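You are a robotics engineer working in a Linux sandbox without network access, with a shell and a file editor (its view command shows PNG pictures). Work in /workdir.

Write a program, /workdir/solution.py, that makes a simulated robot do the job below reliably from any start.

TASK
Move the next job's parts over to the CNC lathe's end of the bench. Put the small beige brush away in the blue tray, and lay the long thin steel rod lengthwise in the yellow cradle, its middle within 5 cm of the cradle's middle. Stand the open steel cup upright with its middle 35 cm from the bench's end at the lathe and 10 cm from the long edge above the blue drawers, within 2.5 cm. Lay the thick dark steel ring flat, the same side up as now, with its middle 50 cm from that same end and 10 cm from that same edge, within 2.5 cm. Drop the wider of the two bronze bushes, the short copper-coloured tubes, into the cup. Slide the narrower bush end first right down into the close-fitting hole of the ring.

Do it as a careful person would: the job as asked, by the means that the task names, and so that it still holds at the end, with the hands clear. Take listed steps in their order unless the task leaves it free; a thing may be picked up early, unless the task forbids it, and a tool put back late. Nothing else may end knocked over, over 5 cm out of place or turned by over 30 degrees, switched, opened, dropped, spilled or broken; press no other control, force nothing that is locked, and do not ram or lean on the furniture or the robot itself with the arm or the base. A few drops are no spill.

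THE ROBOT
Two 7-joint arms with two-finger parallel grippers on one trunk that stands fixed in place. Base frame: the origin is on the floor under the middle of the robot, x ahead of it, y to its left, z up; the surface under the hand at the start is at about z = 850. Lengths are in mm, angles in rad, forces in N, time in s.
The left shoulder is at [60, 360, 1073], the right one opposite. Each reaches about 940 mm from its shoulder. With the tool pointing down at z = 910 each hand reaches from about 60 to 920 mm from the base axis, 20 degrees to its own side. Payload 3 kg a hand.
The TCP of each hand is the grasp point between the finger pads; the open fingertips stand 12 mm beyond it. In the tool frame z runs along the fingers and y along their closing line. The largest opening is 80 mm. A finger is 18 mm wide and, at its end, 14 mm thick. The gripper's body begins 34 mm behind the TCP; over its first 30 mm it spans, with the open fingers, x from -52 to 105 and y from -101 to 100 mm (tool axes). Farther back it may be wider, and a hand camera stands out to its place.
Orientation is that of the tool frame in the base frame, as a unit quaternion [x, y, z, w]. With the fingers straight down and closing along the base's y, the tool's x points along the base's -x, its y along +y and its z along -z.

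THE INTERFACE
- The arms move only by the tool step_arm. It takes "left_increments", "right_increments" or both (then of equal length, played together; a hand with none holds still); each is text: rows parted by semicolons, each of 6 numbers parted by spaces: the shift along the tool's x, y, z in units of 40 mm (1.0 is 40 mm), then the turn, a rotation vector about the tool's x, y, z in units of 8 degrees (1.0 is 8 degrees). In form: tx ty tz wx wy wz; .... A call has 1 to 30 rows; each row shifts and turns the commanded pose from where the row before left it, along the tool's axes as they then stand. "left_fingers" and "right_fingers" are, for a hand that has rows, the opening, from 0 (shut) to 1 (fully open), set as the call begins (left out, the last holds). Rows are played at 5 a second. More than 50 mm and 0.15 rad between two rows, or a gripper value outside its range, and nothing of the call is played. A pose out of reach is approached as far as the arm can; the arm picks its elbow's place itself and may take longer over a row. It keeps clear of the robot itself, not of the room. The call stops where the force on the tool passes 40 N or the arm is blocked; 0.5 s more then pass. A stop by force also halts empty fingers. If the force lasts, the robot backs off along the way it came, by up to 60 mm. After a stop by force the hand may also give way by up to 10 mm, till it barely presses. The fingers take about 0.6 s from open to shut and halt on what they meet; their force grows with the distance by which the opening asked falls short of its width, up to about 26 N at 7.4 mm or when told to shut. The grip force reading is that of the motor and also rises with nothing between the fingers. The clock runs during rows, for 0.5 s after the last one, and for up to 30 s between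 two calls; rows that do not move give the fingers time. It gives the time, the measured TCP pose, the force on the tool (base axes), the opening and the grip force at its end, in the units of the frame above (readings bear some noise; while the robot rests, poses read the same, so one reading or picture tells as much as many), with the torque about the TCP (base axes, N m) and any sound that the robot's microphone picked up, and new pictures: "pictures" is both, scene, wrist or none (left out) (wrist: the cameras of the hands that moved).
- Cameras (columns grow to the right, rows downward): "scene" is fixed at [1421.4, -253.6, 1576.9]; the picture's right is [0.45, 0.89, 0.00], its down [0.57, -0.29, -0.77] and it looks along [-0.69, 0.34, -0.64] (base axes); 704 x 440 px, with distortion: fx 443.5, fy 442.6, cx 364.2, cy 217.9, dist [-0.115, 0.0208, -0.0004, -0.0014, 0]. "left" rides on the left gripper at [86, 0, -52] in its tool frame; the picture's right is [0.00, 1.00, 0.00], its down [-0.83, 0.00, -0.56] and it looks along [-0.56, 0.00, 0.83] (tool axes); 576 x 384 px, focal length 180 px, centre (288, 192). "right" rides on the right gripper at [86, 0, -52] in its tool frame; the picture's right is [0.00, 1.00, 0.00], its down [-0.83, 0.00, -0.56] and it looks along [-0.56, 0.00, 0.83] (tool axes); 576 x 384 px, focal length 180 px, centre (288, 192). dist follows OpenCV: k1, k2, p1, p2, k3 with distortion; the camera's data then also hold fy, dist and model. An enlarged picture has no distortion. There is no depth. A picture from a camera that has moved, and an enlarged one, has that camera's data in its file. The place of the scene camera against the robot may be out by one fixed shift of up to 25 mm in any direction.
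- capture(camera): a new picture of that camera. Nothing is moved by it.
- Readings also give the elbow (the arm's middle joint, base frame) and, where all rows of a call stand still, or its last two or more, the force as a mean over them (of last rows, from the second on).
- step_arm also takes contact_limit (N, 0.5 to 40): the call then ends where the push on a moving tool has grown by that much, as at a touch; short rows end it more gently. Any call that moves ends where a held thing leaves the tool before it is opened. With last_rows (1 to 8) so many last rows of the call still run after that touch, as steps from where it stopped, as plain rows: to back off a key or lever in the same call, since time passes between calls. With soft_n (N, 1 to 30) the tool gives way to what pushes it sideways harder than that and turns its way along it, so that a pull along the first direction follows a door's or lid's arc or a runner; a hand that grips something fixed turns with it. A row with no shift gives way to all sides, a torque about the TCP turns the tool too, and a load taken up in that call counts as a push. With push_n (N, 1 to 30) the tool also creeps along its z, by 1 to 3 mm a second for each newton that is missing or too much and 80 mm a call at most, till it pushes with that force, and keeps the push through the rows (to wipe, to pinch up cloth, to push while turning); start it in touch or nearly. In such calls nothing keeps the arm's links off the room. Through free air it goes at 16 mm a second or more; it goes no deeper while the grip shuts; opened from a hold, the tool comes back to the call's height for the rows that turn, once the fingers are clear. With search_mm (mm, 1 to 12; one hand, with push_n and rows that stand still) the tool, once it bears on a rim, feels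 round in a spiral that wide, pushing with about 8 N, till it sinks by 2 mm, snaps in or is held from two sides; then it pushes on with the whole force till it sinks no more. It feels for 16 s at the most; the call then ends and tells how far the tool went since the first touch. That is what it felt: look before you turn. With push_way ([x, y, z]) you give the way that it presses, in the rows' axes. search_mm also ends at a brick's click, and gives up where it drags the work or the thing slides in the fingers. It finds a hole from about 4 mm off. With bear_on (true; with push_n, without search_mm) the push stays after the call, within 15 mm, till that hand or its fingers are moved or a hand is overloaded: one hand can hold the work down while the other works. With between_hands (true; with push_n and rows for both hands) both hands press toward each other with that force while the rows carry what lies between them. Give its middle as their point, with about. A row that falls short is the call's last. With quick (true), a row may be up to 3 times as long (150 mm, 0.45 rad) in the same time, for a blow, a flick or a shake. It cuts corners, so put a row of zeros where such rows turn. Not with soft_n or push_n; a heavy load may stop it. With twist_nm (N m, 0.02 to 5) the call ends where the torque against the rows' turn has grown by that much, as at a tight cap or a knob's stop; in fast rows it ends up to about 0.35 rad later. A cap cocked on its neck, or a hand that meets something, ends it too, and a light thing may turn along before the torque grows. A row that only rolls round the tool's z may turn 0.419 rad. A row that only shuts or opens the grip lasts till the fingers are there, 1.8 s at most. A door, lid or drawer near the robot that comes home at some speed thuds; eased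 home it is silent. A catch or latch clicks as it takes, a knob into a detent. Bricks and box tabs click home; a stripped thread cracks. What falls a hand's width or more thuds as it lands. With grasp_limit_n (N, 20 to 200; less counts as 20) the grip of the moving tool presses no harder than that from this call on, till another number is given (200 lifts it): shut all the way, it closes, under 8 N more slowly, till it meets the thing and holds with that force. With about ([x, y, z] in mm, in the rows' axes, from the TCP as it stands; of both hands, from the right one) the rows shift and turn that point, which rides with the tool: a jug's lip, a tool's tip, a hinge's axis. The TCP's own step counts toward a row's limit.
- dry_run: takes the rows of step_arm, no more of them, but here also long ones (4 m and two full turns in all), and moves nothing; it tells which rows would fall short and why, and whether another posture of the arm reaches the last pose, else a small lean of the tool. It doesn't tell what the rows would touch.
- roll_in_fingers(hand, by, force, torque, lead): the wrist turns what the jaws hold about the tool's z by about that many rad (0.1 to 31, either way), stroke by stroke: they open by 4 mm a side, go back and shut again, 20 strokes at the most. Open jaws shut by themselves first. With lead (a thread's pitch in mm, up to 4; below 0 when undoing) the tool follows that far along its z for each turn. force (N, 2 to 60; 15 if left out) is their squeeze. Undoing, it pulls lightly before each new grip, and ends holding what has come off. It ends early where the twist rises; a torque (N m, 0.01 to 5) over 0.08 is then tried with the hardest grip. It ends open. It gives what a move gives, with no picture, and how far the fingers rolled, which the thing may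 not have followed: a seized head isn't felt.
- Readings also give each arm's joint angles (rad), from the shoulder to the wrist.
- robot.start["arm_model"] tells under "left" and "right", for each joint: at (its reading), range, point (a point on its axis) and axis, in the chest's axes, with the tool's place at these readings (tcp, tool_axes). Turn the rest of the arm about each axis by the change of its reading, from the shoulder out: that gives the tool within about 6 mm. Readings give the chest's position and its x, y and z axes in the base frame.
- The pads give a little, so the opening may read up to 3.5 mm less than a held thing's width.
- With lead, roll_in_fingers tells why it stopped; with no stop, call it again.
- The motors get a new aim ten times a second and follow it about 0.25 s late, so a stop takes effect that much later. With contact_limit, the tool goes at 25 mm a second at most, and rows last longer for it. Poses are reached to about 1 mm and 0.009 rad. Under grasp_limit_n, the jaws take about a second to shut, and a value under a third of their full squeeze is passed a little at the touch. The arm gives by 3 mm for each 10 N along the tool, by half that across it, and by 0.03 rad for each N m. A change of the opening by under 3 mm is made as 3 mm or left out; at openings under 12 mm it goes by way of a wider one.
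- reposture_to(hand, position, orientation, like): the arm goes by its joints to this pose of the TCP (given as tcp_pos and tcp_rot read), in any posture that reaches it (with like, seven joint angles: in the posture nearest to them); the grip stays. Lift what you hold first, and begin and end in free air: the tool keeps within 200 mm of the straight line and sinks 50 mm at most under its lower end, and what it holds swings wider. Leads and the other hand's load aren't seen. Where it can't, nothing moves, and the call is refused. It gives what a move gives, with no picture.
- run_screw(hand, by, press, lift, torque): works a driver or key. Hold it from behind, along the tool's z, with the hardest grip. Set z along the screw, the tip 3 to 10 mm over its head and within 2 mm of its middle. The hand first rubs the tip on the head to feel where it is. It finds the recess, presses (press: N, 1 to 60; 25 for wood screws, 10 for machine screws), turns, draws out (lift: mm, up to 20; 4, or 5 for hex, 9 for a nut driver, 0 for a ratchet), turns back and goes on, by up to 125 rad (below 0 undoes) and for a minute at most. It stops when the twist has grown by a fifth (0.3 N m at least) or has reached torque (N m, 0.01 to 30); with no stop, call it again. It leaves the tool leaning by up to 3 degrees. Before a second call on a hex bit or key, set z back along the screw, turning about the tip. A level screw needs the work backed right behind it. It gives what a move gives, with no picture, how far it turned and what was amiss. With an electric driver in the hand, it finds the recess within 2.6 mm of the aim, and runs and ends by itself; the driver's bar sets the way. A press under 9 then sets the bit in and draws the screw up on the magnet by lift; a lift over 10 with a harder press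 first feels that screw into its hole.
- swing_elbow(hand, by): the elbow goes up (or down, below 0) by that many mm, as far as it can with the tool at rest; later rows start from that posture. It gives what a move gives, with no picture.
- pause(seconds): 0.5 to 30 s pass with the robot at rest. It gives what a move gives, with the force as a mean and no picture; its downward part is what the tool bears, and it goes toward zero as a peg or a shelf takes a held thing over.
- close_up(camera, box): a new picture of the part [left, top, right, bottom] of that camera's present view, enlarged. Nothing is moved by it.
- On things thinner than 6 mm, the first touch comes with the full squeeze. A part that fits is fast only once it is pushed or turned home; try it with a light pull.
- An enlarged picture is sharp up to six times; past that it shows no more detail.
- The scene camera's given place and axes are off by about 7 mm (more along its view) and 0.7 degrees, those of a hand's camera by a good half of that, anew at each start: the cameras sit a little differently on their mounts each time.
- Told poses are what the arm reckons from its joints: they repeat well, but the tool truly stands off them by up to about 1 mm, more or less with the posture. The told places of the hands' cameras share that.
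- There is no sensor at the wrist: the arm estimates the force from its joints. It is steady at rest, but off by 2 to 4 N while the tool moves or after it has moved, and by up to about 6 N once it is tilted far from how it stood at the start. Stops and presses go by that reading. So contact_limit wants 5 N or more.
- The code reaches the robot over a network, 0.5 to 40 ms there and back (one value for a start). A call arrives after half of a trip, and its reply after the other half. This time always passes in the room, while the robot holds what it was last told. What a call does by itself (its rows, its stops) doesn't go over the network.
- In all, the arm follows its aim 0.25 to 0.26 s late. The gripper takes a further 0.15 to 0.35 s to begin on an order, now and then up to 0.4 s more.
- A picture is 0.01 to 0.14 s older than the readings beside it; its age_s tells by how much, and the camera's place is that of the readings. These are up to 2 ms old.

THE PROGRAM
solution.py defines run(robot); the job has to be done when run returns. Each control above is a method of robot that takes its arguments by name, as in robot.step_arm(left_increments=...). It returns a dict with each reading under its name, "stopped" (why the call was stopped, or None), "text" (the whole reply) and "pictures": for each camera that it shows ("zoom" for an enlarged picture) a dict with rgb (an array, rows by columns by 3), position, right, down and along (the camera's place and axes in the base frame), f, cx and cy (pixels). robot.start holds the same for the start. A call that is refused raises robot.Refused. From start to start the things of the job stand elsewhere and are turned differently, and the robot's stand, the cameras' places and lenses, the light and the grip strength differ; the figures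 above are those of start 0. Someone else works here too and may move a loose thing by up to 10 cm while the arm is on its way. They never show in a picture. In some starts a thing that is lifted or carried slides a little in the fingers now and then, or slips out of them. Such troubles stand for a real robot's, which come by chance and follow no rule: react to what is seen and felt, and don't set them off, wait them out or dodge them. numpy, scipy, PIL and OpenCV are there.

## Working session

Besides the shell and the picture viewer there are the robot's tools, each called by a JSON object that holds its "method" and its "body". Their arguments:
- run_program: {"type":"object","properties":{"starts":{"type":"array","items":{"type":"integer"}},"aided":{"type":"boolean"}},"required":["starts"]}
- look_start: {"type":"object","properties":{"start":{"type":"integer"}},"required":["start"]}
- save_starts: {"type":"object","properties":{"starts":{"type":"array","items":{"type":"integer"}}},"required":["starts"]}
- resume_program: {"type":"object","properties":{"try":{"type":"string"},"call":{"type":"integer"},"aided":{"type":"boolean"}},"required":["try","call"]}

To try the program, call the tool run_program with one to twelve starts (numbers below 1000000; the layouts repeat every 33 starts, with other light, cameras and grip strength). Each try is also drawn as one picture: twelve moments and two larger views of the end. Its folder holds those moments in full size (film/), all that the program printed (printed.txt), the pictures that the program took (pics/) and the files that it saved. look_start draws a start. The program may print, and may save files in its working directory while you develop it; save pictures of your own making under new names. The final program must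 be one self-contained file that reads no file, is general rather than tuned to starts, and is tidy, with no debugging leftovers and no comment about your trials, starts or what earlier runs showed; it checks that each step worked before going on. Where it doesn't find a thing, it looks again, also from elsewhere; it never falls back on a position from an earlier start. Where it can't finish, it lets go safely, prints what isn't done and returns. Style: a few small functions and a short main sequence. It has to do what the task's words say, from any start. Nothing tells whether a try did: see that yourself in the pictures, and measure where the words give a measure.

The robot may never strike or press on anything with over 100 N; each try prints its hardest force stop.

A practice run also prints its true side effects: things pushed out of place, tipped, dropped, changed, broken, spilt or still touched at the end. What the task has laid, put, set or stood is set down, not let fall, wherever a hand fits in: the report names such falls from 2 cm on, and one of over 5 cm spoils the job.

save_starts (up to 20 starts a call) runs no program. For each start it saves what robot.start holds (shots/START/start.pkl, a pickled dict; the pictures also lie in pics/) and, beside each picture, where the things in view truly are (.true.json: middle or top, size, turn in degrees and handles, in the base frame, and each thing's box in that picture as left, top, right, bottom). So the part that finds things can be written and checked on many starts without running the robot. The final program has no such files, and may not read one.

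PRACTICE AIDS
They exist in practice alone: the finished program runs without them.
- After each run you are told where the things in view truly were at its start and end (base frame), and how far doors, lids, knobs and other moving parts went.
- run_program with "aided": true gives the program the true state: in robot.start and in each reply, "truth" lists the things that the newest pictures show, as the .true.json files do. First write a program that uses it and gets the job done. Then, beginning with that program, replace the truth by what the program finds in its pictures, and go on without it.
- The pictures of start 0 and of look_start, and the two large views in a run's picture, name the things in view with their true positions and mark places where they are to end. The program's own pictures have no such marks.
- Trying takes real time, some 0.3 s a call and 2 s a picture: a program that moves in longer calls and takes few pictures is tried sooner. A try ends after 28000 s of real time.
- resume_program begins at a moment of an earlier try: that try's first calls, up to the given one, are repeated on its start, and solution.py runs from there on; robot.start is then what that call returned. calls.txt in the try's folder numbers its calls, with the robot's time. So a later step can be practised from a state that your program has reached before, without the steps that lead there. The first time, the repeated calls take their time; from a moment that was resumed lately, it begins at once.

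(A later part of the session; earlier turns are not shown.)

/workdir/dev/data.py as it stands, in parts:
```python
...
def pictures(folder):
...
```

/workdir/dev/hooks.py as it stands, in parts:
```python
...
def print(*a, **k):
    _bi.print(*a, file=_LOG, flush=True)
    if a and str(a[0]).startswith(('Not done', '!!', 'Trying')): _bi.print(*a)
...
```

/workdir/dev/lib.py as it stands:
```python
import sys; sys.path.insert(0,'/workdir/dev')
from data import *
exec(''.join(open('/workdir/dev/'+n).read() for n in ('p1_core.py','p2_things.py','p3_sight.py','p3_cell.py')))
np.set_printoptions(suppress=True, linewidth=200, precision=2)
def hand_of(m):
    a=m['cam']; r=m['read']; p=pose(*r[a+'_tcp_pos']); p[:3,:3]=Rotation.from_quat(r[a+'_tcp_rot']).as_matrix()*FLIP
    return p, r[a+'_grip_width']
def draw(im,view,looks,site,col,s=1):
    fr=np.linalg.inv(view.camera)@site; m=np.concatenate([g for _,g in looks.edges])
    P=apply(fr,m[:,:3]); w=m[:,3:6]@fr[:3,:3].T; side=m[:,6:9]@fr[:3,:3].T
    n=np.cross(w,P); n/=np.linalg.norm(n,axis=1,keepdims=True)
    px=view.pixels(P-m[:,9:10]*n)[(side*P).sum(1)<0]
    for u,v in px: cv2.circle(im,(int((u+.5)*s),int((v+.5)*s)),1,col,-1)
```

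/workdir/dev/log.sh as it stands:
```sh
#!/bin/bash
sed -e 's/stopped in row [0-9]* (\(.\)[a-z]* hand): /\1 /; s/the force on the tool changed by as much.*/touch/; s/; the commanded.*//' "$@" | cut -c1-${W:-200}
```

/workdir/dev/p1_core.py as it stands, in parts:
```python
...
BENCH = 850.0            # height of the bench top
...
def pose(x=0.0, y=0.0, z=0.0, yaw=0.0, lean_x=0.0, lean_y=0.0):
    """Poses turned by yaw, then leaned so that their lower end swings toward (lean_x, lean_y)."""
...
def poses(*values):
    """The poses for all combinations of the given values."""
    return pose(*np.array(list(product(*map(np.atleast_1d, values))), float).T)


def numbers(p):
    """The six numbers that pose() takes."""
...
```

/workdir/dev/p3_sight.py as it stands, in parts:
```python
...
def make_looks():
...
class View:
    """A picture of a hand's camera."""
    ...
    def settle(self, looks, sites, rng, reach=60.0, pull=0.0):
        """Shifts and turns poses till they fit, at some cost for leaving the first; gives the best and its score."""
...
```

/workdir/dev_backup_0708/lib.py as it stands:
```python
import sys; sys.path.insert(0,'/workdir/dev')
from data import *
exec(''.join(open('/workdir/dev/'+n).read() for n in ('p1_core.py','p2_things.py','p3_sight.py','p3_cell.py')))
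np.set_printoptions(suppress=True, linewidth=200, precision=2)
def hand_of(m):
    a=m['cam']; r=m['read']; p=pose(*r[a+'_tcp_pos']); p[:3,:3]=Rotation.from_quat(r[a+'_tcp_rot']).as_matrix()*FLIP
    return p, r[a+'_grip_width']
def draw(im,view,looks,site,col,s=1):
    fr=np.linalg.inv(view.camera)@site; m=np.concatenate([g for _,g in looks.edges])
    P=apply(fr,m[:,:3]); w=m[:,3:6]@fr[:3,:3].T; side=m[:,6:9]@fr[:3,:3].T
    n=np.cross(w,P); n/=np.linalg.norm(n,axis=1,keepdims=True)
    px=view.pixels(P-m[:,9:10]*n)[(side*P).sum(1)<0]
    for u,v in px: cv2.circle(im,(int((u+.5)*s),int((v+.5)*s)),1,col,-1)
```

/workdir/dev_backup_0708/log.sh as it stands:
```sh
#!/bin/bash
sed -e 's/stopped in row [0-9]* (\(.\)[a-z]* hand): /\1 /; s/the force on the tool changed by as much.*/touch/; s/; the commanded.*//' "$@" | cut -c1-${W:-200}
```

{"method": "run_program", "body": {"starts": [132,174,165,166,167,168,169,170,171,172], "aided": true}}

```text
start 132: the program ran to its end; ended at 470 s after 199 calls; force stops 0; side effects: none; picture: runs/025_start132/film.png
truly, at the start (base frame, mm): small hand brush middle [840.0, -150.0, 877.0], turned 0.0 degrees; bush tray top [949.0, 218.0, 854.0], turned 126.0 degrees; long drift middle [796.0, 498.0, 858.0], turned 8.0 degrees; yellow cradle seat top [840.0, -150.0, 877.0], turned -90.0 degrees; steel housing middle [621.0, 160.0, 880.0], turned -159.0 degrees; bench front strip top [695.0, 150.0, 850.0], turned -90.0 degrees; ring gauge middle [750.0, 90.0, 862.0], turned -90.0 degrees; large bronze bush middle [707.0, 175.0, 867.0], turned -16.0 degrees; small bronze bush middle [687.0, 367.0, 867.0], turned -169.0 degrees; ring gauge bore top [750.0, 90.0, 850.0], turned -90.0 degrees;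 yellow cradle middle [840.0, -150.0, 881.0], turned -90.0 degrees
truly, at the end (base frame, mm): small hand brush middle [946.0, 237.0, 871.0], turned -30.0 degrees; bush tray top [949.0, 218.0, 854.0], turned 126.0 degrees; long drift middle [840.0, -144.0, 868.0], turned 90.0 degrees; yellow cradle seat top [839.0, -150.0, 877.0], turned -90.0 degrees; steel housing middle [665.0, -203.0, 880.0], turned 171.0 degrees; bench front strip top [695.0, 150.0, 850.0], turned -90.0 degrees; ring gauge middle [666.0, -48.0, 862.0], turned -90.0 degrees; large bronze bush middle [666.0, -203.0, 875.0], turned -1.0 degrees; small bronze bush middle [666.0, -48.0, 867.0], turned 162.0 degrees; ring gauge bore top [666.0, -48.0, 850.0], turned -90.0 degrees; lube button middle [450.0, -562.0, 1078.0], slid to -0.0 (shut 0.0, open 4.0); spindle jog button middle [550.0, -562.0, 1078.0], slid to -0.0 (shut 0.0, open 4.0); turret index button middle [650.0, -562.0, 1078.0], slid to -0.0 (shut 0.0, open 4.0)
truly, parts that move: lube button slides from 0 (shut) to 4 (open) mm: -0 at the start, -0 to -0 on the way, -0 at the end; spindle jog button slides from 0 (shut) to 4 (open) mm: -0 at the start, -0 to -0 on the way, -0 at the end; turret index button slides from 0 (shut) to 4 (open) mm: -0 at the start, -0 to -0 on the way, -0 at the end; left bench drawer slides from 0 (shut) to 400 (open) mm: 0 at the start, 0 to 0 on the way, 0 at the end; kitchen scale tare button slides from 0 (shut) to 2 (open) mm: -0 at the start, -0 to -0 on the way, -0 at the end; right bench drawer slides from 0 (shut) to 400 (open) mm: 0 at the start, 0 to 0 on the way, 0 at the end; chuck button slides from 0 (shut) to 4 (open) mm: -0 at the start, -0 to -0 on the way, -0 at the end; cycle stop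 button slides from 0 (shut) to 4 (open) mm: -0 at the start, -0 to -0 on the way, -0 at the end

start 174: the program ran to its end; ended at 459 s after 200 calls; force stops 0; side effects: none; picture: runs/025_start174/film.png
truly, at the start (base frame, mm): small hand brush middle [790.0, -200.0, 877.0], turned 0.0 degrees; bush tray top [957.0, 199.0, 854.0], turned -106.0 degrees; long drift middle [592.0, 391.0, 858.0], turned 119.0 degrees; yellow cradle seat top [790.0, -200.0, 877.0], turned -90.0 degrees; steel housing middle [565.0, -93.0, 880.0], turned 168.0 degrees; bench front strip top [645.0, 100.0, 850.0], turned -90.0 degrees; ring gauge middle [684.0, 49.0, 862.0], turned -163.0 degrees; large bronze bush middle [699.0, 214.0, 867.0], turned 97.0 degrees; small bronze bush middle [603.0, 188.0, 867.0], turned 50.0 degrees; ring gauge bore top [684.0, 49.0, 850.0], turned -163.0 degrees; work light switch middle [610.0, -607.0, 1208.0], turned to 30.0 degrees (shut -30.0, open 30.0); speed dial middle [750.0, -607.0, 1208.0], turned to 0.0 degrees (shut -50.0, open 50.0); yellow cradle middle [790.0, -200.0, 881.0], turned -90.0 degrees; chuck button middle [700.0, -612.0, 1078.0], slid to -0.0 (shut 0.0, open 4.0); turret index button middle [600.0, -612.0, 1078.0], slid to -0.0 (shut 0.0, open 4.0); lathe emergency stop middle [440.0, -595.0, 1205.0], slid to 0.0 (shut 0.0, open 7.0)
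truly, at the end (base frame, mm): small hand brush middle [961.0, 198.0, 871.0], turned -10.0 degrees; bush tray top [957.0, 199.0, 854.0], turned -106.0 degrees; long drift middle [790.0, -193.0, 868.0], turned 90.0 degrees; yellow cradle seat top [790.0, -200.0, 877.0], turned -90.0 degrees; steel housing middle [620.0, -249.0, 880.0], turned 153.0 degrees; bench front strip top [645.0, 100.0, 850.0], turned -90.0 degrees; ring gauge middle [615.0, -102.0, 862.0], turned 169.0 degrees; large bronze bush middle [620.0, -250.0, 875.0], turned 111.0 degrees; small bronze bush middle [615.0, -102.0, 867.0], turned 25.0 degrees; ring gauge bore top [615.0, -102.0, 850.0], turned 169.0 degrees; lube button middle [400.0, -612.0, 1078.0], slid to -0.0 (shut 0.0, open 4.0); lathe emergency stop middle [440.0, -595.0, 1205.0], slid to 0.0 (shut 0.0, open 7.0); spindle jog button middle [500.0, -612.0, 1078.0], slid to -0.0 (shut 0.0, open 4.0); turret index button middle [600.0, -612.0, 1078.0], slid to -0.0 (shut 0.0, open 4.0); work light switch middle [610.0, -607.0, 1208.0], turned to 30.0 degrees (shut -30.0, open 30.0); chuck button middle [700.0, -612.0, 1078.0], slid to -0.0 (shut 0.0, open 4.0)
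truly, parts that move: work light switch turns from -30 (shut) to 30 (open) degrees: 30 at the start, 30 to 30 on the way, 30 at the end; speed dial turns from -50 (shut) to 50 (open) degrees: 0 at the start, 0 to 0 on the way, 0 at the end; chuck button slides from 0 (shut) to 4 (open) mm: -0 at the start, -0 to -0 on the way, -0 at the end; turret index button slides from 0 (shut) to 4 (open) mm: -0 at the start, -0 to -0 on the way, -0 at the end; lathe emergency stop slides from 0 (shut) to 7 (open) mm: 0 at the start, 0 to 0 on the way, 0 at the end; lube button slides from 0 (shut) to 4 (open) mm: -0 at the start, -0 to -0 on the way, -0 at the end; spindle jog button slides from 0 (shut) to 4 (open) mm: -0 at the start, -0 to -0 on the way, -0 at the end; left bench drawer slides from 0 (shut) to 400 (open) mm: 0 at the start, 0 to 0 on the way, 0 at the end

start 165: the program ran to its end; ended at 493 s after 218 calls; force stops 0; side effects: none; picture: runs/025_start165/film.png
truly, at the start (base frame, mm): small hand brush middle [840.0, -150.0, 877.0], turned 0.0 degrees; bush tray top [949.0, 218.0, 854.0], turned 126.0 degrees; long drift middle [796.0, 498.0, 858.0], turned 8.0 degrees; yellow cradle seat top [840.0, -150.0, 877.0], turned -90.0 degrees; steel housing middle [621.0, 160.0, 880.0], turned -159.0 degrees; bench front strip top [695.0, 150.0, 850.0], turned -90.0 degrees; ring gauge middle [750.0, 90.0, 862.0], turned -90.0 degrees; large bronze bush middle [707.0, 175.0, 867.0], turned -16.0 degrees; small bronze bush middle [687.0, 367.0, 867.0], turned -169.0 degrees; ring gauge bore top [750.0, 90.0, 850.0], turned -90.0 degrees; yellow cradle middle [840.0, -150.0, 881.0], turned -90.0 degrees; work light switch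 middle [660.0, -557.0, 1208.0], turned to 30.0 degrees (shut -30.0, open 30.0); turret index button middle [650.0, -562.0, 1078.0], slid to -0.0 (shut 0.0, open 4.0); lathe emergency stop middle [490.0, -545.0, 1205.0], slid to 0.0 (shut 0.0, open 7.0); spindle jog button middle [550.0, -562.0, 1078.0], slid to -0.0 (shut 0.0, open 4.0); chuck button middle [750.0, -562.0, 1078.0], slid to -0.0 (shut 0.0, open 4.0)
truly, at the end (base frame, mm): small hand brush middle [942.0, 233.0, 871.0], turned -17.0 degrees; bush tray top [949.0, 218.0, 854.0], turned 126.0 degrees; long drift middle [840.0, -143.0, 868.0], turned 90.0 degrees; yellow cradle seat top [838.0, -150.0, 877.0], turned -90.0 degrees; steel housing middle [660.0, -198.0, 880.0], turned 171.0 degrees; bench front strip top [695.0, 150.0, 850.0], turned -90.0 degrees; ring gauge middle [663.0, -43.0, 862.0], turned -90.0 degrees; large bronze bush middle [660.0, -198.0, 875.0], turned -6.0 degrees; small bronze bush middle [663.0, -43.0, 867.0], turned 163.0 degrees; ring gauge bore top [663.0, -43.0, 850.0], turned -90.0 degrees; lube button middle [450.0, -562.0, 1078.0], slid to -0.0 (shut 0.0, open 4.0); lathe emergency stop middle [490.0, -545.0, 1205.0], slid to 0.0 (shut 0.0, open 7.0); spindle jog button middle [550.0, -562.0, 1078.0], slid to -0.0 (shut 0.0, open 4.0); turret index button middle [650.0, -562.0, 1078.0], slid to -0.0 (shut 0.0, open 4.0); work light switch middle [660.0, -557.0, 1208.0], turned to 30.0 degrees (shut -30.0, open 30.0); warm-up button middle [610.0, -562.0, 1418.0], slid to -0.0 (shut 0.0, open 4.0)
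truly, parts that move: work light switch turns from -30 (shut) to 30 (open) degrees: 30 at the start, 30 to 30 on the way, 30 at the end; turret index button slides from 0 (shut) to 4 (open) mm: -0 at the start, -0 to -0 on the way, -0 at the end; lathe emergency stop slides from 0 (shut) to 7 (open) mm: 0 at the start, 0 to 0 on the way, 0 at the end; spindle jog button slides from 0 (shut) to 4 (open) mm: -0 at the start, -0 to -0 on the way, -0 at the end; chuck button slides from 0 (shut) to 4 (open) mm: -0 at the start, -0 to -0 on the way, -0 at the end; lube button slides from 0 (shut) to 4 (open) mm: -0 at the start, -0 to -0 on the way, -0 at the end; warm-up button slides from 0 (shut) to 4 (open) mm: -0 at the start, -0 to -0 on the way, -0 at the end; left bench drawer slides from 0 (shut) to 400 (open) mm: 0 at the start, 0 to 0 on the way, 0 at the end
Trying again, as the brush was lost on the way.
Trying again, as the brush was lost on the way.
Trying again, as the brush was lost on the way.

start 166: the program ran to its end; ended at 404 s after 183 calls; force stops 0; side effects: none; picture: runs/025_start166/film.png
truly, at the start (base frame, mm): small hand brush middle [790.0, -250.0, 877.0], turned 0.0 degrees; bush tray top [847.0, 39.0, 854.0], turned -169.0 degrees; long drift middle [680.0, 359.0, 858.0], turned 120.0 degrees; yellow cradle seat top [790.0, -250.0, 877.0], turned -90.0 degrees; steel housing middle [593.0, -34.0, 880.0], turned 121.0 degrees; bench front strip top [645.0, 50.0, 850.0], turned -90.0 degrees; ring gauge middle [593.0, -174.0, 862.0], turned 34.0 degrees; large bronze bush middle [598.0, 181.0, 867.0], turned 81.0 degrees; small bronze bush middle [580.0, 110.0, 867.0], turned -90.0 degrees; ring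 gauge bore top [593.0, -174.0, 850.0], turned 34.0 degrees; work light switch middle [610.0, -657.0, 1208.0], turned to 30.0 degrees (shut -30.0, open 30.0); lathe emergency stop middle [440.0, -645.0, 1205.0], slid to 0.0 (shut 0.0, open 7.0); turret index button middle [600.0, -662.0, 1078.0], slid to -0.0 (shut 0.0, open 4.0); spindle jog button middle [500.0, -662.0, 1078.0], slid to -0.0 (shut 0.0, open 4.0); chuck button middle [700.0, -662.0, 1078.0], slid to -0.0 (shut 0.0, open 4.0); lube button middle [400.0, -662.0, 1078.0], slid to -0.0 (shut 0.0, open 4.0)
truly, at the end (base frame, mm): small hand brush middle [830.0, 35.0, 871.0], turned 22.0 degrees; bush tray top [847.0, 39.0, 854.0], turned -169.0 degrees; long drift middle [790.0, -244.0, 868.0], turned 90.0 degrees; yellow cradle seat top [790.0, -250.0, 877.0], turned -90.0 degrees; steel housing middle [620.0, -300.0, 880.0], turned 91.0 degrees; bench front strip top [645.0, 50.0, 850.0], turned -90.0 degrees; ring gauge middle [616.0, -152.0, 862.0], turned 18.0 degrees; large bronze bush middle [621.0, -301.0, 875.0], turned 36.0 degrees; small bronze bush middle [616.0, -152.0, 867.0], turned -105.0 degrees; ring gauge bore top [616.0, -152.0, 850.0], turned 18.0 degrees; lathe emergency stop middle [440.0, -645.0, 1205.0], slid to 0.0 (shut 0.0, open 7.0); lube button middle [400.0, -662.0, 1078.0], slid to -0.0 (shut 0.0, open 4.0); spindle jog button middle [500.0, -662.0, 1078.0], slid to -0.0 (shut 0.0, open 4.0); turret index button middle [600.0, -662.0, 1078.0], slid to -0.0 (shut 0.0, open 4.0); work light switch middle [610.0, -657.0, 1208.0], turned to 30.0 degrees (shut -30.0, open 30.0)
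truly, parts that move: work light switch turns from -30 (shut) to 30 (open) degrees: 30 at the start, 30 to 30 on the way, 30 at the end; lathe emergency stop slides from 0 (shut) to 7 (open) mm: 0 at the start, 0 to 0 on the way, 0 at the end; turret index button slides from 0 (shut) to 4 (open) mm: -0 at the start, -0 to -0 on the way, -0 at the end; spindle jog button slides from 0 (shut) to 4 (open) mm: -0 at the start, -0 to -0 on the way, -0 at the end; chuck button slides from 0 (shut) to 4 (open) mm: -0 at the start, -0 to -0 on the way, -0 at the end; lube button slides from 0 (shut) to 4 (open) mm: -0 at the start, -0 to -0 on the way, -0 at the end; kitchen scale tare button slides from 0 (shut) to 2 (open) mm: -0 at the start, -0 to -0 on the way, -0 at the end; left bench drawer slides from 0 (shut) to 400 (open) mm: 0 at the start, 0 to 0 on the way, 0 at the end

start 167: the program ran to its end; ended at 457 s after 202 calls; force stops 0; side effects: none; picture: runs/025_start167/film.png
truly, at the start (base frame, mm): small hand brush middle [790.0, -200.0, 877.0], turned 0.0 degrees; bush tray top [944.0, 248.0, 854.0], turned 63.0 degrees; long drift middle [611.0, 341.0, 858.0], turned -176.0 degrees; yellow cradle seat top [790.0, -200.0, 877.0], turned -90.0 degrees; steel housing middle [566.0, -122.0, 880.0], turned -139.0 degrees; bench front strip top [645.0, 100.0, 850.0], turned -90.0 degrees; ring gauge middle [700.0, 40.0, 862.0], turned -90.0 degrees; large bronze bush middle [655.0, 133.0, 867.0], turned 90.0 degrees; small bronze bush middle [598.0, 291.0, 867.0], turned -95.0 degrees; ring gauge bore top [700.0, 40.0, 850.0], turned -90.0 degrees; work light switch middle [610.0, -607.0, 1208.0], turned to 30.0 degrees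 (shut -30.0, open 30.0); turret index button middle [600.0, -612.0, 1078.0], slid to -0.0 (shut 0.0, open 4.0); yellow cradle middle [790.0, -200.0, 881.0], turned -90.0 degrees; chuck button middle [700.0, -612.0, 1078.0], slid to -0.0 (shut 0.0, open 4.0); speed dial middle [750.0, -607.0, 1208.0], turned to 0.0 degrees (shut -50.0, open 50.0); cycle stop button middle [800.0, -612.0, 1078.0], slid to -0.0 (shut 0.0, open 4.0)
truly, at the end (base frame, mm): small hand brush middle [939.0, 231.0, 871.0], turned -32.0 degrees; bush tray top [944.0, 248.0, 854.0], turned 63.0 degrees; long drift middle [790.0, -191.0, 868.0], turned 90.0 degrees; yellow cradle seat top [790.0, -200.0, 877.0], turned -90.0 degrees; steel housing middle [621.0, -247.0, 880.0], turned -154.0 degrees; bench front strip top [645.0, 100.0, 850.0], turned -90.0 degrees; ring gauge middle [617.0, -101.0, 862.0], turned -74.0 degrees; large bronze bush middle [623.0, -247.0, 875.0], turned 60.0 degrees; small bronze bush middle [617.0, -101.0, 867.0], turned -141.0 degrees; ring gauge bore top [617.0, -101.0, 850.0], turned -74.0 degrees; lube button middle [400.0, -612.0, 1078.0], slid to -0.0 (shut 0.0, open 4.0); spindle jog button middle [500.0, -612.0, 1078.0], slid to -0.0 (shut 0.0, open 4.0); turret index button middle [600.0, -612.0, 1078.0], slid to -0.0 (shut 0.0, open 4.0); work light switch middle [610.0, -607.0, 1208.0], turned to 30.0 degrees (shut -30.0, open 30.0); chuck button middle [700.0, -612.0, 1078.0], slid to -0.0 (shut 0.0, open 4.0)
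truly, parts that move: work light switch turns from -30 (shut) to 30 (open) degrees: 30 at the start, 30 to 30 on the way, 30 at the end; turret index button slides from 0 (shut) to 4 (open) mm: -0 at the start, -0 to -0 on the way, -0 at the end; chuck button slides from 0 (shut) to 4 (open) mm: -0 at the start, -0 to -0 on the way, -0 at the end; speed dial turns from -50 (shut) to 50 (open) degrees: 0 at the start, 0 to 0 on the way, 0 at the end; cycle stop button slides from 0 (shut) to 4 (open) mm: -0 at the start, -0 to -0 on the way, -0 at the end; kitchen scale tare button slides from 0 (shut) to 2 (open) mm: -0 at the start, -0 to -0 on the way, -0 at the end; left bench drawer slides from 0 (shut) to 400 (open) mm: 0 at the start, 0 to 0 on the way, 0 at the end; right bench drawer slides from 0 (shut) to 400 (open) mm: 0 at the start, 0 to 0 on the way, 0 at the end

start 168: the program ran to its end; ended at 510 s after 230 calls; force stops 0; side effects: none; picture: runs/025_start168/film.png
truly, at the start (base frame, mm): small hand brush middle [840.0, -200.0, 877.0], turned 0.0 degrees; bush tray top [972.0, 321.0, 854.0], turned 52.0 degrees; long drift middle [785.0, 338.0, 858.0], turned -102.0 degrees; yellow cradle seat top [840.0, -200.0, 877.0], turned -90.0 degrees; steel housing middle [639.0, -35.0, 880.0], turned -170.0 degrees; bench front strip top [695.0, 100.0, 850.0], turned -90.0 degrees; ring gauge middle [738.0, 27.0, 862.0], turned 6.0 degrees; large bronze bush middle [680.0, 313.0, 867.0], turned -42.0 degrees; small bronze bush middle [615.0, 220.0, 867.0], turned -90.0 degrees; ring gauge bore top [738.0, 27.0, 850.0], turned 6.0 degrees; lathe emergency stop middle [490.0, -595.0, 1205.0], slid to 0.0 (shut 0.0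, open 7.0); work light switch middle [660.0, -607.0, 1208.0], turned to 30.0 degrees (shut -30.0, open 30.0); lube button middle [450.0, -612.0, 1078.0], slid to -0.0 (shut 0.0, open 4.0); spindle jog button middle [550.0, -612.0, 1078.0], slid to -0.0 (shut 0.0, open 4.0)
truly, at the end (base frame, mm): small hand brush middle [964.0, 307.0, 871.0], turned 16.0 degrees; bush tray top [972.0, 321.0, 854.0], turned 52.0 degrees; long drift middle [840.0, -208.0, 868.0], turned -90.0 degrees; yellow cradle seat top [838.0, -200.0, 877.0], turned -90.0 degrees; steel housing middle [664.0, -253.0, 880.0], turned 175.0 degrees; bench front strip top [695.0, 100.0, 850.0], turned -90.0 degrees; ring gauge middle [658.0, -105.0, 862.0], turned 8.0 degrees; large bronze bush middle [664.0, -254.0, 875.0], turned -87.0 degrees; small bronze bush middle [657.0, -105.0, 867.0], turned -118.0 degrees; ring gauge bore top [658.0, -105.0, 850.0], turned 8.0 degrees; lube button middle [450.0, -612.0, 1078.0], slid to -0.0 (shut 0.0, open 4.0); lathe emergency stop middle [490.0, -595.0, 1205.0], slid to 0.0 (shut 0.0, open 7.0); spindle jog button middle [550.0, -612.0, 1078.0], slid to -0.0 (shut 0.0, open 4.0); turret index button middle [650.0, -612.0, 1078.0], slid to -0.0 (shut 0.0, open 4.0); work light switch middle [660.0, -607.0, 1208.0], turned to 30.0 degrees (shut -30.0, open 30.0)
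truly, parts that move: lathe emergency stop slides from 0 (shut) to 7 (open) mm: 0 at the start, 0 to 0 on the way, 0 at the end; work light switch turns from -30 (shut) to 30 (open) degrees: 30 at the start, 30 to 30 on the way, 30 at the end; lube button slides from 0 (shut) to 4 (open) mm: -0 at the start, -0 to -0 on the way, -0 at the end; spindle jog button slides from 0 (shut) to 4 (open) mm: -0 at the start, -0 to -0 on the way, -0 at the end; turret index button slides from 0 (shut) to 4 (open) mm: -0 at the start, -0 to -0 on the way, -0 at the end; kitchen scale tare button slides from 0 (shut) to 2 (open) mm: -0 at the start, -0 to -0 on the way, -0 at the end; left bench drawer slides from 0 (shut) to 400 (open) mm: 0 at the start, 0 to 0 on the way, 0 at the end; right bench drawer slides from 0 (shut) to 400 (open) mm: 0 at the start, 0 to 0 on the way, 0 at the end

start 169: the program ran to its end; ended at 459 s after 203 calls; force stops 0; side effects: none; picture: runs/025_start169/film.png
truly, at the start (base frame, mm): small hand brush middle [790.0, -200.0, 877.0], turned 0.0 degrees; bush tray top [811.0, 349.0, 854.0], turned -94.0 degrees; long drift middle [604.0, 326.0, 858.0], turned -31.0 degrees; yellow cradle seat top [790.0, -200.0, 877.0], turned -90.0 degrees; steel housing middle [637.0, -136.0, 880.0], turned 126.0 degrees; bench front strip top [645.0, 100.0, 850.0], turned -90.0 degrees; ring gauge middle [765.0, 52.0, 862.0], turned -100.0 degrees; large bronze bush middle [617.0, 69.0, 867.0], turned -134.0 degrees; small bronze bush middle [573.0, 137.0, 867.0], turned 46.0 degrees; ring gauge bore top [765.0, 52.0, 850.0], turned -100.0 degrees; lathe emergency stop middle [440.0, -595.0, 1205.0], slid to 0.0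 (shut 0.0, open 7.0); spindle jog button middle [500.0, -612.0, 1078.0], slid to -0.0 (shut 0.0, open 4.0); work light switch middle [610.0, -607.0, 1208.0], turned to 30.0 degrees (shut -30.0, open 30.0); turret index button middle [600.0, -612.0, 1078.0], slid to -0.0 (shut 0.0, open 4.0); lube button middle [400.0, -612.0, 1078.0], slid to -0.0 (shut 0.0, open 4.0); chuck button middle [700.0, -612.0, 1078.0], slid to -0.0 (shut 0.0, open 4.0)
truly, at the end (base frame, mm): small hand brush middle [811.0, 349.0, 871.0], turned -94.0 degrees; bush tray top [811.0, 349.0, 854.0], turned -94.0 degrees; long drift middle [791.0, -194.0, 868.0], turned 90.0 degrees; yellow cradle seat top [790.0, -200.0, 877.0], turned -90.0 degrees; steel housing middle [619.0, -252.0, 880.0], turned 129.0 degrees; bench front strip top [645.0, 100.0, 850.0], turned -90.0 degrees; ring gauge middle [619.0, -98.0, 862.0], turned -114.0 degrees; large bronze bush middle [621.0, -253.0, 875.0], turned 165.0 degrees; small bronze bush middle [618.0, -98.0, 867.0], turned 29.0 degrees; ring gauge bore top [619.0, -98.0, 850.0], turned -114.0 degrees; lube button middle [400.0, -612.0, 1078.0], slid to -0.0 (shut 0.0, open 4.0); lathe emergency stop middle [440.0, -595.0, 1205.0], slid to 0.0 (shut 0.0, open 7.0); spindle jog button middle [500.0, -612.0, 1078.0], slid to -0.0 (shut 0.0, open 4.0); turret index button middle [600.0, -612.0, 1078.0], slid to -0.0 (shut 0.0, open 4.0); work light switch middle [610.0, -607.0, 1208.0], turned to 30.0 degrees (shut -30.0, open 30.0); chuck button middle [700.0, -612.0, 1078.0], slid to -0.0 (shut 0.0, open 4.0)
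truly, parts that move: lathe emergency stop slides from 0 (shut) to 7 (open) mm: 0 at the start, 0 to 0 on the way, 0 at the end; spindle jog button slides from 0 (shut) to 4 (open) mm: -0 at the start, -0 to -0 on the way, -0 at the end; work light switch turns from -30 (shut) to 30 (open) degrees: 30 at the start, 30 to 30 on the way, 30 at the end; turret index button slides from 0 (shut) to 4 (open) mm: -0 at the start, -0 to -0 on the way, -0 at the end; lube button slides from 0 (shut) to 4 (open) mm: -0 at the start, -0 to -0 on the way, -0 at the end; chuck button slides from 0 (shut) to 4 (open) mm: -0 at the start, -0 to -0 on the way, -0 at the end; left bench drawer slides from 0 (shut) to 400 (open) mm: 0 at the start, 0 to 0 on the way, 0 at the end; kitchen scale tare button slides from 0 (shut) to 2 (open) mm: -0 at the start, -0 to -0 on the way, -0 at the end

start 170: the program ran to its end; ended at 570 s after 256 calls; force stops 0; side effects: none; picture: runs/025_start170/film.png
truly, at the start (base frame, mm): small hand brush middle [790.0, -250.0, 877.0], turned 0.0 degrees; bush tray top [859.0, 78.0, 854.0], turned -83.0 degrees; long drift middle [768.0, 446.0, 858.0], turned 12.0 degrees; yellow cradle seat top [790.0, -250.0, 877.0], turned -90.0 degrees; steel housing middle [625.0, -221.0, 880.0], turned -4.0 degrees; bench front strip top [645.0, 50.0, 850.0], turned -90.0 degrees; ring gauge middle [700.0, -10.0, 862.0], turned -90.0 degrees; large bronze bush middle [718.0, 281.0, 867.0], turned 139.0 degrees; small bronze bush middle [645.0, 194.0, 867.0], turned 168.0 degrees; ring gauge bore top [700.0, -10.0, 850.0], turned -90.0 degrees; yellow cradle middle [790.0, -250.0, 881.0], turned -90.0 degrees; blue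 bush tray middle [859.0, 78.0, 865.0], turned -83.0 degrees; work light switch middle [610.0, -657.0, 1208.0], turned to 30.0 degrees (shut -30.0, open 30.0); turret index button middle [600.0, -662.0, 1078.0], slid to -0.0 (shut 0.0, open 4.0); speed dial middle [750.0, -657.0, 1208.0], turned to 0.0 degrees (shut -50.0, open 50.0); chuck button middle [700.0, -662.0, 1078.0], slid to -0.0 (shut 0.0, open 4.0)
truly, at the end (base frame, mm): small hand brush middle [858.0, 86.0, 871.0], turned -47.0 degrees; bush tray top [859.0, 78.0, 854.0], turned -83.0 degrees; long drift middle [790.0, -239.0, 868.0], turned 90.0 degrees; yellow cradle seat top [790.0, -250.0, 877.0], turned -90.0 degrees; steel housing middle [623.0, -296.0, 880.0], turned -32.0 degrees; bench front strip top [645.0, 50.0, 850.0], turned -90.0 degrees; ring gauge middle [612.0, -153.0, 862.0], turned -104.0 degrees; large bronze bush middle [623.0, -296.0, 875.0], turned 81.0 degrees; small bronze bush middle [612.0, -153.0, 867.0], turned 130.0 degrees; ring gauge bore top [612.0, -153.0, 850.0], turned -104.0 degrees; lathe emergency stop middle [440.0, -645.0, 1205.0], slid to 0.0 (shut 0.0, open 7.0); lube button middle [400.0, -662.0, 1078.0], slid to -0.0 (shut 0.0, open 4.0); spindle jog button middle [500.0, -662.0, 1078.0], slid to -0.0 (shut 0.0, open 4.0); turret index button middle [600.0, -662.0, 1078.0], slid to -0.0 (shut 0.0, open 4.0); work light switch middle [610.0, -657.0, 1208.0], turned to 30.0 degrees (shut -30.0, open 30.0)
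truly, parts that move: work light switch turns from -30 (shut) to 30 (open) degrees: 30 at the start, 30 to 30 on the way, 30 at the end; turret index button slides from 0 (shut) to 4 (open) mm: -0 at the start, -0 to -0 on the way, -0 at the end; speed dial turns from -50 (shut) to 50 (open) degrees: 0 at the start, 0 to 0 on the way, 0 at the end; chuck button slides from 0 (shut) to 4 (open) mm: -0 at the start, -0 to -0 on the way, -0 at the end; lathe emergency stop slides from 0 (shut) to 7 (open) mm: 0 at the start, 0 to 0 on the way, 0 at the end; lube button slides from 0 (shut) to 4 (open) mm: -0 at the start, -0 to -0 on the way, -0 at the end; spindle jog button slides from 0 (shut) to 4 (open) mm: -0 at the start, -0 to -0 on the way, -0 at the end; kitchen scale tare button slides from 0 (shut) to 2 (open) mm: -0 at the start, -0 to -0 on the way, -0 at the end
Trying again, as the cup was lost on the way.
Trying again, as the narrow bush does not go in.

start 171: the program ran to its end; ended at 490 s after 216 calls; force stops 0; side effects: none; picture: runs/025_start171/film.png
truly, at the start (base frame, mm): small hand brush middle [790.0, -150.0, 877.0], turned 0.0 degrees; bush tray top [882.0, 315.0, 854.0], turned -152.0 degrees; long drift middle [673.0, 438.0, 858.0], turned -123.0 degrees; yellow cradle seat top [790.0, -150.0, 877.0], turned -90.0 degrees; steel housing middle [565.0, 25.0, 880.0], turned 133.0 degrees; bench front strip top [645.0, 150.0, 850.0], turned -90.0 degrees; ring gauge middle [681.0, 88.0, 862.0], turned -102.0 degrees; large bronze bush middle [713.0, 216.0, 867.0], turned 95.0 degrees; small bronze bush middle [544.0, 276.0, 867.0], turned 91.0 degrees; ring gauge bore top [681.0, 88.0, 850.0],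 turned -102.0 degrees; yellow cradle middle [790.0, -150.0, 881.0], turned -90.0 degrees
truly, at the end (base frame, mm): small hand brush middle [868.0, 307.0, 871.0], turned 27.0 degrees; bush tray top [882.0, 315.0, 854.0], turned -152.0 degrees; long drift middle [790.0, -142.0, 868.0], turned 90.0 degrees; yellow cradle seat top [790.0, -150.0, 877.0], turned -90.0 degrees; steel housing middle [622.0, -199.0, 880.0], turned 119.0 degrees; bench front strip top [645.0, 150.0, 850.0], turned -90.0 degrees; ring gauge middle [623.0, -44.0, 862.0], turned -131.0 degrees; large bronze bush middle [620.0, -198.0, 875.0], turned 64.0 degrees; small bronze bush middle [623.0, -44.0, 867.0], turned 79.0 degrees; ring gauge bore top [623.0, -44.0, 850.0], turned -131.0 degrees; lube button middle [400.0, -562.0, 1078.0], slid to -0.0 (shut 0.0, open 4.0); lathe emergency stop middle [440.0, -545.0, 1205.0], slid to 0.0 (shut 0.0, open 7.0); spindle jog button middle [500.0, -562.0, 1078.0], slid to -0.0 (shut 0.0, open 4.0); turret index button middle [600.0, -562.0, 1078.0], slid to -0.0 (shut 0.0, open 4.0); chuck button middle [700.0, -562.0, 1078.0], slid to -0.0 (shut 0.0, open 4.0)
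truly, parts that move: lube button slides from 0 (shut) to 4 (open) mm: -0 at the start, -0 to -0 on the way, -0 at the end; lathe emergency stop slides from 0 (shut) to 7 (open) mm: 0 at the start, 0 to 0 on the way, 0 at the end; spindle jog button slides from 0 (shut) to 4 (open) mm: -0 at the start, -0 to -0 on the way, -0 at the end; turret index button slides from 0 (shut) to 4 (open) mm: -0 at the start, -0 to -0 on the way, -0 at the end; chuck button slides from 0 (shut) to 4 (open) mm: -0 at the start, -0 to -0 on the way, -0 at the end; kitchen scale tare button slides from 0 (shut) to 2 (open) mm: -0 at the start, -0 to -0 on the way, -0 at the end; right bench drawer slides from 0 (shut) to 400 (open) mm: 0 at the start, 0 to 0 on the way, 0 at the end; cycle stop button slides from 0 (shut) to 4 (open) mm: -0 at the start, -0 to -0 on the way, -0 at the end
Trying again, as the rod was lost on the way.

start 172: the program ran to its end; ended at 451 s after 204 calls; force stops 0; side effects: none; picture: runs/025_start172/film.png
truly, at the start (base frame, mm): small hand brush middle [790.0, -200.0, 877.0], turned 0.0 degrees; bush tray top [927.0, 325.0, 854.0], turned 16.0 degrees; long drift middle [557.0, 264.0, 858.0], turned 87.0 degrees; yellow cradle seat top [790.0, -200.0, 877.0], turned -90.0 degrees; steel housing middle [580.0, -16.0, 880.0], turned 124.0 degrees; bench front strip top [645.0, 100.0, 850.0], turned -90.0 degrees; ring gauge middle [700.0, 40.0, 862.0], turned -90.0 degrees; large bronze bush middle [638.0, 180.0, 867.0], turned -31.0 degrees; small bronze bush middle [616.0, 75.0, 867.0], turned -146.0 degrees; ring gauge bore top [700.0, 40.0, 850.0], turned -90.0 degrees; lathe emergency stop middle [440.0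, -595.0, 1205.0], slid to 0.0 (shut 0.0, open 7.0); yellow cradle middle [790.0, -200.0, 881.0], turned -90.0 degrees; spindle jog button middle [500.0, -612.0, 1078.0], slid to -0.0 (shut 0.0, open 4.0); work light switch middle [610.0, -607.0, 1208.0], turned to 30.0 degrees (shut -30.0, open 30.0); turret index button middle [600.0, -612.0, 1078.0], slid to -0.0 (shut 0.0, open 4.0); lube button middle [400.0, -612.0, 1078.0], slid to -0.0 (shut 0.0, open 4.0)
truly, at the end (base frame, mm): small hand brush middle [923.0, 316.0, 871.0], turned 172.0 degrees; bush tray top [927.0, 325.0, 854.0], turned 16.0 degrees; long drift middle [789.0, -193.0, 868.0], turned 90.0 degrees; yellow cradle seat top [790.0, -200.0, 877.0], turned -90.0 degrees; steel housing middle [619.0, -253.0, 880.0], turned 105.0 degrees; bench front strip top [645.0, 100.0, 850.0], turned -90.0 degrees; ring gauge middle [617.0, -106.0, 862.0], turned -93.0 degrees; large bronze bush middle [620.0, -254.0, 875.0], turned -61.0 degrees; small bronze bush middle [617.0, -106.0, 867.0], turned -157.0 degrees; ring gauge bore top [617.0, -106.0, 850.0], turned -93.0 degrees; lube button middle [400.0, -612.0, 1078.0], slid to -0.0 (shut 0.0, open 4.0); lathe emergency stop middle [440.0, -595.0, 1205.0], slid to 0.0 (shut 0.0, open 7.0); spindle jog button middle [500.0, -612.0, 1078.0], slid to -0.0 (shut 0.0, open 4.0); turret index button middle [600.0, -612.0, 1078.0], slid to -0.0 (shut 0.0, open 4.0); work light switch middle [610.0, -607.0, 1208.0], turned to 30.0 degrees (shut -30.0, open 30.0); main switch middle [440.0, -609.0, 1408.0], turned to 45.0 degrees (shut -45.0, open 45.0)
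truly, parts that move: lathe emergency stop slides from 0 (shut) to 7 (open) mm: 0 at the start, 0 to 0 on the way, 0 at the end; spindle jog button slides from 0 (shut) to 4 (open) mm: -0 at the start, -0 to -0 on the way, -0 at the end; work light switch turns from -30 (shut) to 30 (open) degrees: 30 at the start, 30 to 30 on the way, 30 at the end; turret index button slides from 0 (shut) to 4 (open) mm: -0 at the start, -0 to -0 on the way, -0 at the end; lube button slides from 0 (shut) to 4 (open) mm: -0 at the start, -0 to -0 on the way, -0 at the end; main switch turns from -45 (shut) to 45 (open) degrees: 45 at the start, 45 to 45 on the way, 45 at the end; kitchen scale tare button slides from 0 (shut) to 2 (open) mm: -0 at the start, -0 to -0 on the way, -0 at the end; left bench drawer slides from 0 (shut) to 400 (open) mm: 0 at the start, 0 to 0 on the way, 0 at the end
Trying again, as the rod was lost on the way.
Trying again, as the cup was lost on the way.
```

```bash
cd /workdir; grep -h corner runs/025_*/log.txt; for s in 165 168; do echo == $s; dev/log.sh runs/025_start$s/log.txt | sed -n '/^cup/,$p' | head -60; done
```

```text
corner [ 566.69  -553.866    0.006] (572.0, -550.0)
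corner [ 559.096 -547.415   -0.004] (572.0, -550.0)
corner [ 519.701 -650.381    0.   ] (522.0, -650.0)
corner [ 519.137 -596.759   -0.004] (522.0, -600.0)
corner [ 563.265 -601.906    0.001] (572.0, -600.0)
corner [ 522.836 -601.993    0.006] (522.0, -600.0)
corner [ 521.098 -645.736   -0.001] (522.0, -650.0)
corner [ 521.369 -549.082   -0.   ] (522.0, -550.0)
corner [ 518.512 -601.56    -0.004] (522.0, -600.0)
corner [ 522.521 -600.226    0.004] (522.0, -600.0)
== 165
cup right direct [621.89 160.16 890.5    0.79  -0.    -0.  ] [ 0.   0.  40.5  0.  -0.  -0. ]
    [124] look r CUP 0.62 [-0.1  0.5  0. ]
    [126] look r CUP 0.61 [-0.1  0.2  0. ]
    [133] look r HELD [ 0.   0.3 -0. ] tilt 0 w 69.4
      [135] stop [660.5, -197.3, 890.7] [0.3, 1.4, -9.3] 69.4 r touch
      [136] stop [660.4, -197.4, 890.7] [1.0, 1.0, -9.2] 69.4 r touch
    [140] look r CUP 0.57 [ 0.2 -0.5  0. ]
ring left direct [764.48 114.79 869.5   -0.52  -0.    -0.  ] [ 0.  26.6 19.5  0.  -0.  -0. ]
    [144] look l RING 0.71 [-0.3  1.   0. ]
    [146] look l RING 0.7 [-0.3  1.   0. ]
    [152] look l HELD [ 0.3 -0.5 -1. ] tilt 0 w 26.2
      [154] stop [675.0, -24.8, 870.1] [-0.4, -0.1, -5.7] 26.2 l touch
      [155] stop [674.4, -24.7, 870.3] [-1.0, -0.7, -5.3] 26.2 l touch
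    [159] look l RING 0.68 [-0.3  1.6  0. ]
wide bush left direct [707.69 176.66 880.36  -1.05   0.14  -0.24] [-0.96  0.   30.36  0.    0.28 -0.  ]
    [161] look l WIDE 0.8 [0.5 1.1 0. ]
    [163] look l WIDE 0.78 [0.5 1.2 0. ]
    [170] look l CUP 0.61 [-1.  -0.9  0. ] | HELD [-0.1 -0.3 -0.7] tilt 0 w 38.4
    [175] look l WIDE 0.6 [0.9 1.4 0. ]
narrow bush left direct [688.89 366.57 880.     0.    -0.    -0.  ] [ 0.  0. 30.  0. -0. -0.]
    [177] look l NARR 0.83 [-1.3 -0.4  0. ]
    [179] look l NARR 0.84 [-1.5  0.2  0. ]
    [186] look l RING 0.73 [-0.5  1.5  0. ] | HELD [-1.3 -0.5  0.5] tilt 1 w 31.6
      [188] stop [671.5, -30.0, 908.5] [-0.8, -1.1, 1.3] 31.6 l touch
      [189] stop [671.6, -29.9, 908.5] [-1.3, -1.3, 1.0] 31.6 l touch
   slide depth 15.1
    [198] look l NARR 0.81 [-1.5 -0.6 -1. ]
    [201] look l 
    [205] look r 
    [207] look r 
    [209] look r 
    [211] look r 
    [213] look r 
END {'brush': ([942.0, 233.0, 871.0], -17.0, 0), 'tray': ([949.0, 218.0, 854.0], 126.0, None), 'rod': ([840.0, -143.0, 868.0], 90.0, 0), 'cup': ([660.0, -198.0, 880.0], 171.0, 0), 'strip': ([695.0, 15
real 957 cpu 63
== 168
cup right direct [636.27 -32.77 890.5    0.52  -0.    -0.  ] [ 0.   0.  40.5  0.  -0.  -0. ]
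    [114] look r CUP 0.61 [-0.1 -0.1  0. ]
    [116] look r CUP 0.62 [-0.1 -0.3  0. ]
    [123] look r HELD [ 0.9 -0.4 -0.3] tilt 0 w 68.8
      [125] stop [663.1, -252.1, 890.6] [0.6, 0.2, -9.0] 68.8 r touch
      [126] stop [662.8, -251.9, 890.6] [0.4, 0.7, -7.6] 68.8 r touch
    [130] look r CUP 0.56 [ 0.  -0.6  0. ]
ring left direct [751.82  50.62 869.5   -0.52  -0.    -0.  ] [ 0.  26.6 19.5  0.  -0.  -0. ]
    [134] look l RING 0.72 [-0.1  0.2  0. ]
    [136] look l RING 0.72 [0.1 0.5 0. ]
    [142] look l HELD [ 0.1 -0.3  0.5] tilt 0 w 26.6
      [144] stop [675.7, -79.0, 869.3] [0.4, -0.2, -4.1] 26.6 l touch
      [145] stop [675.8, -78.7, 869.3] [1.0, 1.5, -3.0] 26.6 l touch
    [149] look l RING 0.74 [-0.7  0.   0. ]
wide bush left relay [680.81 312.69 880.5    0.    -0.    -0.  ] [ 0.   0.  30.5  0.  -0.  -0. ]
    [151] look l WIDE 0.85 [ 0.3 -0.2  0. ]
    [153] look l WIDE 0.84 [ 0.3 -0.2  0. ]
    [160] look l HELD [-0.1  0.   0.1] tilt 0 w 38.9
      [162] stop [653.4, 20.4, 881.0] [-0.1, -0.4, 2.1] 38.9 l touch
      [163] stop [653.4, 20.4, 881.1] [-0.3, 0.0, 2.2] 38.9 l touch
    [167] look l WIDE 0.82 [-0.6 -0.6  0. ]
wide bush right direct [653.27  20.43 880.5    0.52  -0.    -0.  ] [ 0.   0.  30.5  0.  -0.  -0. ]
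    [171] look r WIDE 0.84 [-0.5 -0.6  0. ]
    [173] look r WIDE 0.82 [-0.8  0.   0. ]
    [180] look r CUP 0.55 [-0.2 -0.3  0. ] | HELD [-0.5 -0.4  0. ] tilt 0 w 38.9
    [185] look r WIDE 0.75 [ 0.2 -0.   0. ]
narrow bush left direct [614.89 219.48 880.    -0.26  -0.    -0.  ] [ 0.  0. 30.  0. -0. -0.]
    [189] look l NARR 0.82 [ 0.4 -0.   0. ]
    [191] look l NARR 0.83 [0.3 0.1 0. ]
    [198] look l RING 0.76 [-0.8 -0.1  0. ] | HELD [-0.8  0.1 -0.3] tilt 0 w 30.8
      [200] stop [648.1, -116.3, 908.7] [0.8, -1.1, 0.7] 30.6 l touch
      [201] stop [647.7, -117.2, 908.7] [0.5, -0.2, 0.7] 30.4 l touch
   slide depth 14.5
    [210] look l NARR 0.8 [-1.4  0.2 -1.5]
    [213] look l 
    [217] look r 
    [219] look r 
    [221] look r 
    [223] look r rod 0.5 [35.  -2.   0.   3.1]
    [225] look r rod 0.49 [-5.8 -0.5  0.   3.1]
END {'brush': ([964.0, 307.0, 871.0], 16.0, 0), 'tray': ([972.0, 321.0, 854.0], 52.0, None), 'rod': ([840.0, -208.0, 868.0], -90.0, 0), 'cup': ([664.0, -253.0, 880.0], 175.0, 0), 'strip': ([695.0, 100
real 961 cpu 62
```

```bash
cd /workdir; export OMP_NUM_THREADS=1 OPENBLAS_NUM_THREADS=1; grep corner runs/0[12]*/log.txt | python3 -c "
import sys,re
R=[]
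for l in sys.stdin:
    n=[float(x) for x in re.findall(r'-?\d+\.\d*',l.split('corner')[1])]
    if len(n)==5: R.append((n[3],n[4],round(n[0]-n[3],1),round(n[1]-n[4],1),n[2],l.split('/')[1]))
import numpy as np
for x in sorted({r[0] for r in R}):
    e=np.array([r[2:5] for r in R if r[0]==x]); print(x,len(e),e.mean(0).round(3),e.std(0).round(3),e.min(0),e.max(0))
for r in sorted(R,key=lambda r:-abs(r[2]))[:14]: print(r)
"
cat > dev/corner_test.py <<'E'
import sys; sys.path.insert(0,'/workdir/dev')
from lib import *
looks=make_looks(); rng=np.random.default_rng(0); ims=[]
for d in sys.argv[1:]:
    tints={'left':[], 'right':[]}
    for k,(f,c,m) in enumerate(pictures(d)):
        hand,w=hand_of(m)
        v=View(c,hand,w,np.zeros(6),tints[m['cam']])
        if k==7: break
    p=m['truth']['strip']['top']; T=pose(p[0]-123,p[1]-700,850)
    site,sc=v.settle(looks['corner'],poses(np.arange(440, 680, 3), np.arange(-760, -440, 5), BENCH),rng,10)
    print(d,sc,numbers(np.linalg.inv(T)@site)[:4],v.camera[:3,3])
    s=2; im=cv2.resize(np.ascontiguousarray(c['rgb'][...,::-1]),None,fx=s,fy=s,interpolation=cv2.INTER_CUBIC); draw(im,v,looks['corner'],site,(0,0,255),s); draw(im,v,looks['corner'],T,(0,255,0),s); ims.append(im)
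cv2.imwrite('dev/m1.png',np.vstack(ims))
E
python3 dev/corner_test.py runs/025_start165 runs/025_start168
```

```text
522.0 13 [-1.415  1.031  0.   ] [1.485 1.939 0.003] [-4.    -2.    -0.005] [0.8   4.3   0.006]
572.0 7 [-4.114  0.6    0.   ] [4.833e+00 3.047e+00 3.000e-03] [-1.29e+01 -3.90e+00 -4.00e-03] [1.7   4.7   0.006]
(572.0, -550.0, -12.9, 2.6, -0.004, '025_start165')
(572.0, -600.0, -8.7, -1.9, 0.001, '025_start168')
(572.0, -550.0, -5.3, -3.9, 0.006, '025_start132')
(522.0, -650.0, -4.0, 3.4, -0.005, '024_start148')
(522.0, -600.0, -3.5, -1.6, -0.004, '025_start172')
(572.0, -600.0, -2.9, 1.0, -0.003, '024_start150')
(522.0, -600.0, -2.9, 3.2, -0.004, '025_start167')
(522.0, -550.0, -2.4, 0.6, 0.001, '024_start138')
(522.0, -650.0, -2.3, -0.4, 0.0, '025_start166')
(572.0, -600.0, 1.7, 4.7, 0.004, '024_start135')
(522.0, -650.0, -1.6, 0.1, -0.001, '024_start145')
(522.0, -600.0, -1.4, 3.4, -0.001, '024_start134')
(522.0, -650.0, -0.9, 4.3, -0.001, '025_start170')
(522.0, -600.0, 0.8, -2.0, 0.006, '025_start169')
runs/025_start165 0.7010816639703868 [-6.7   1.98  0.    0.  ] [ 541.4 -300.  1123.4]
runs/025_start168 0.6698236666655453 [-9.32 -2.34  0.    0.  ] [ 543.7 -301.2 1123.2]
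```

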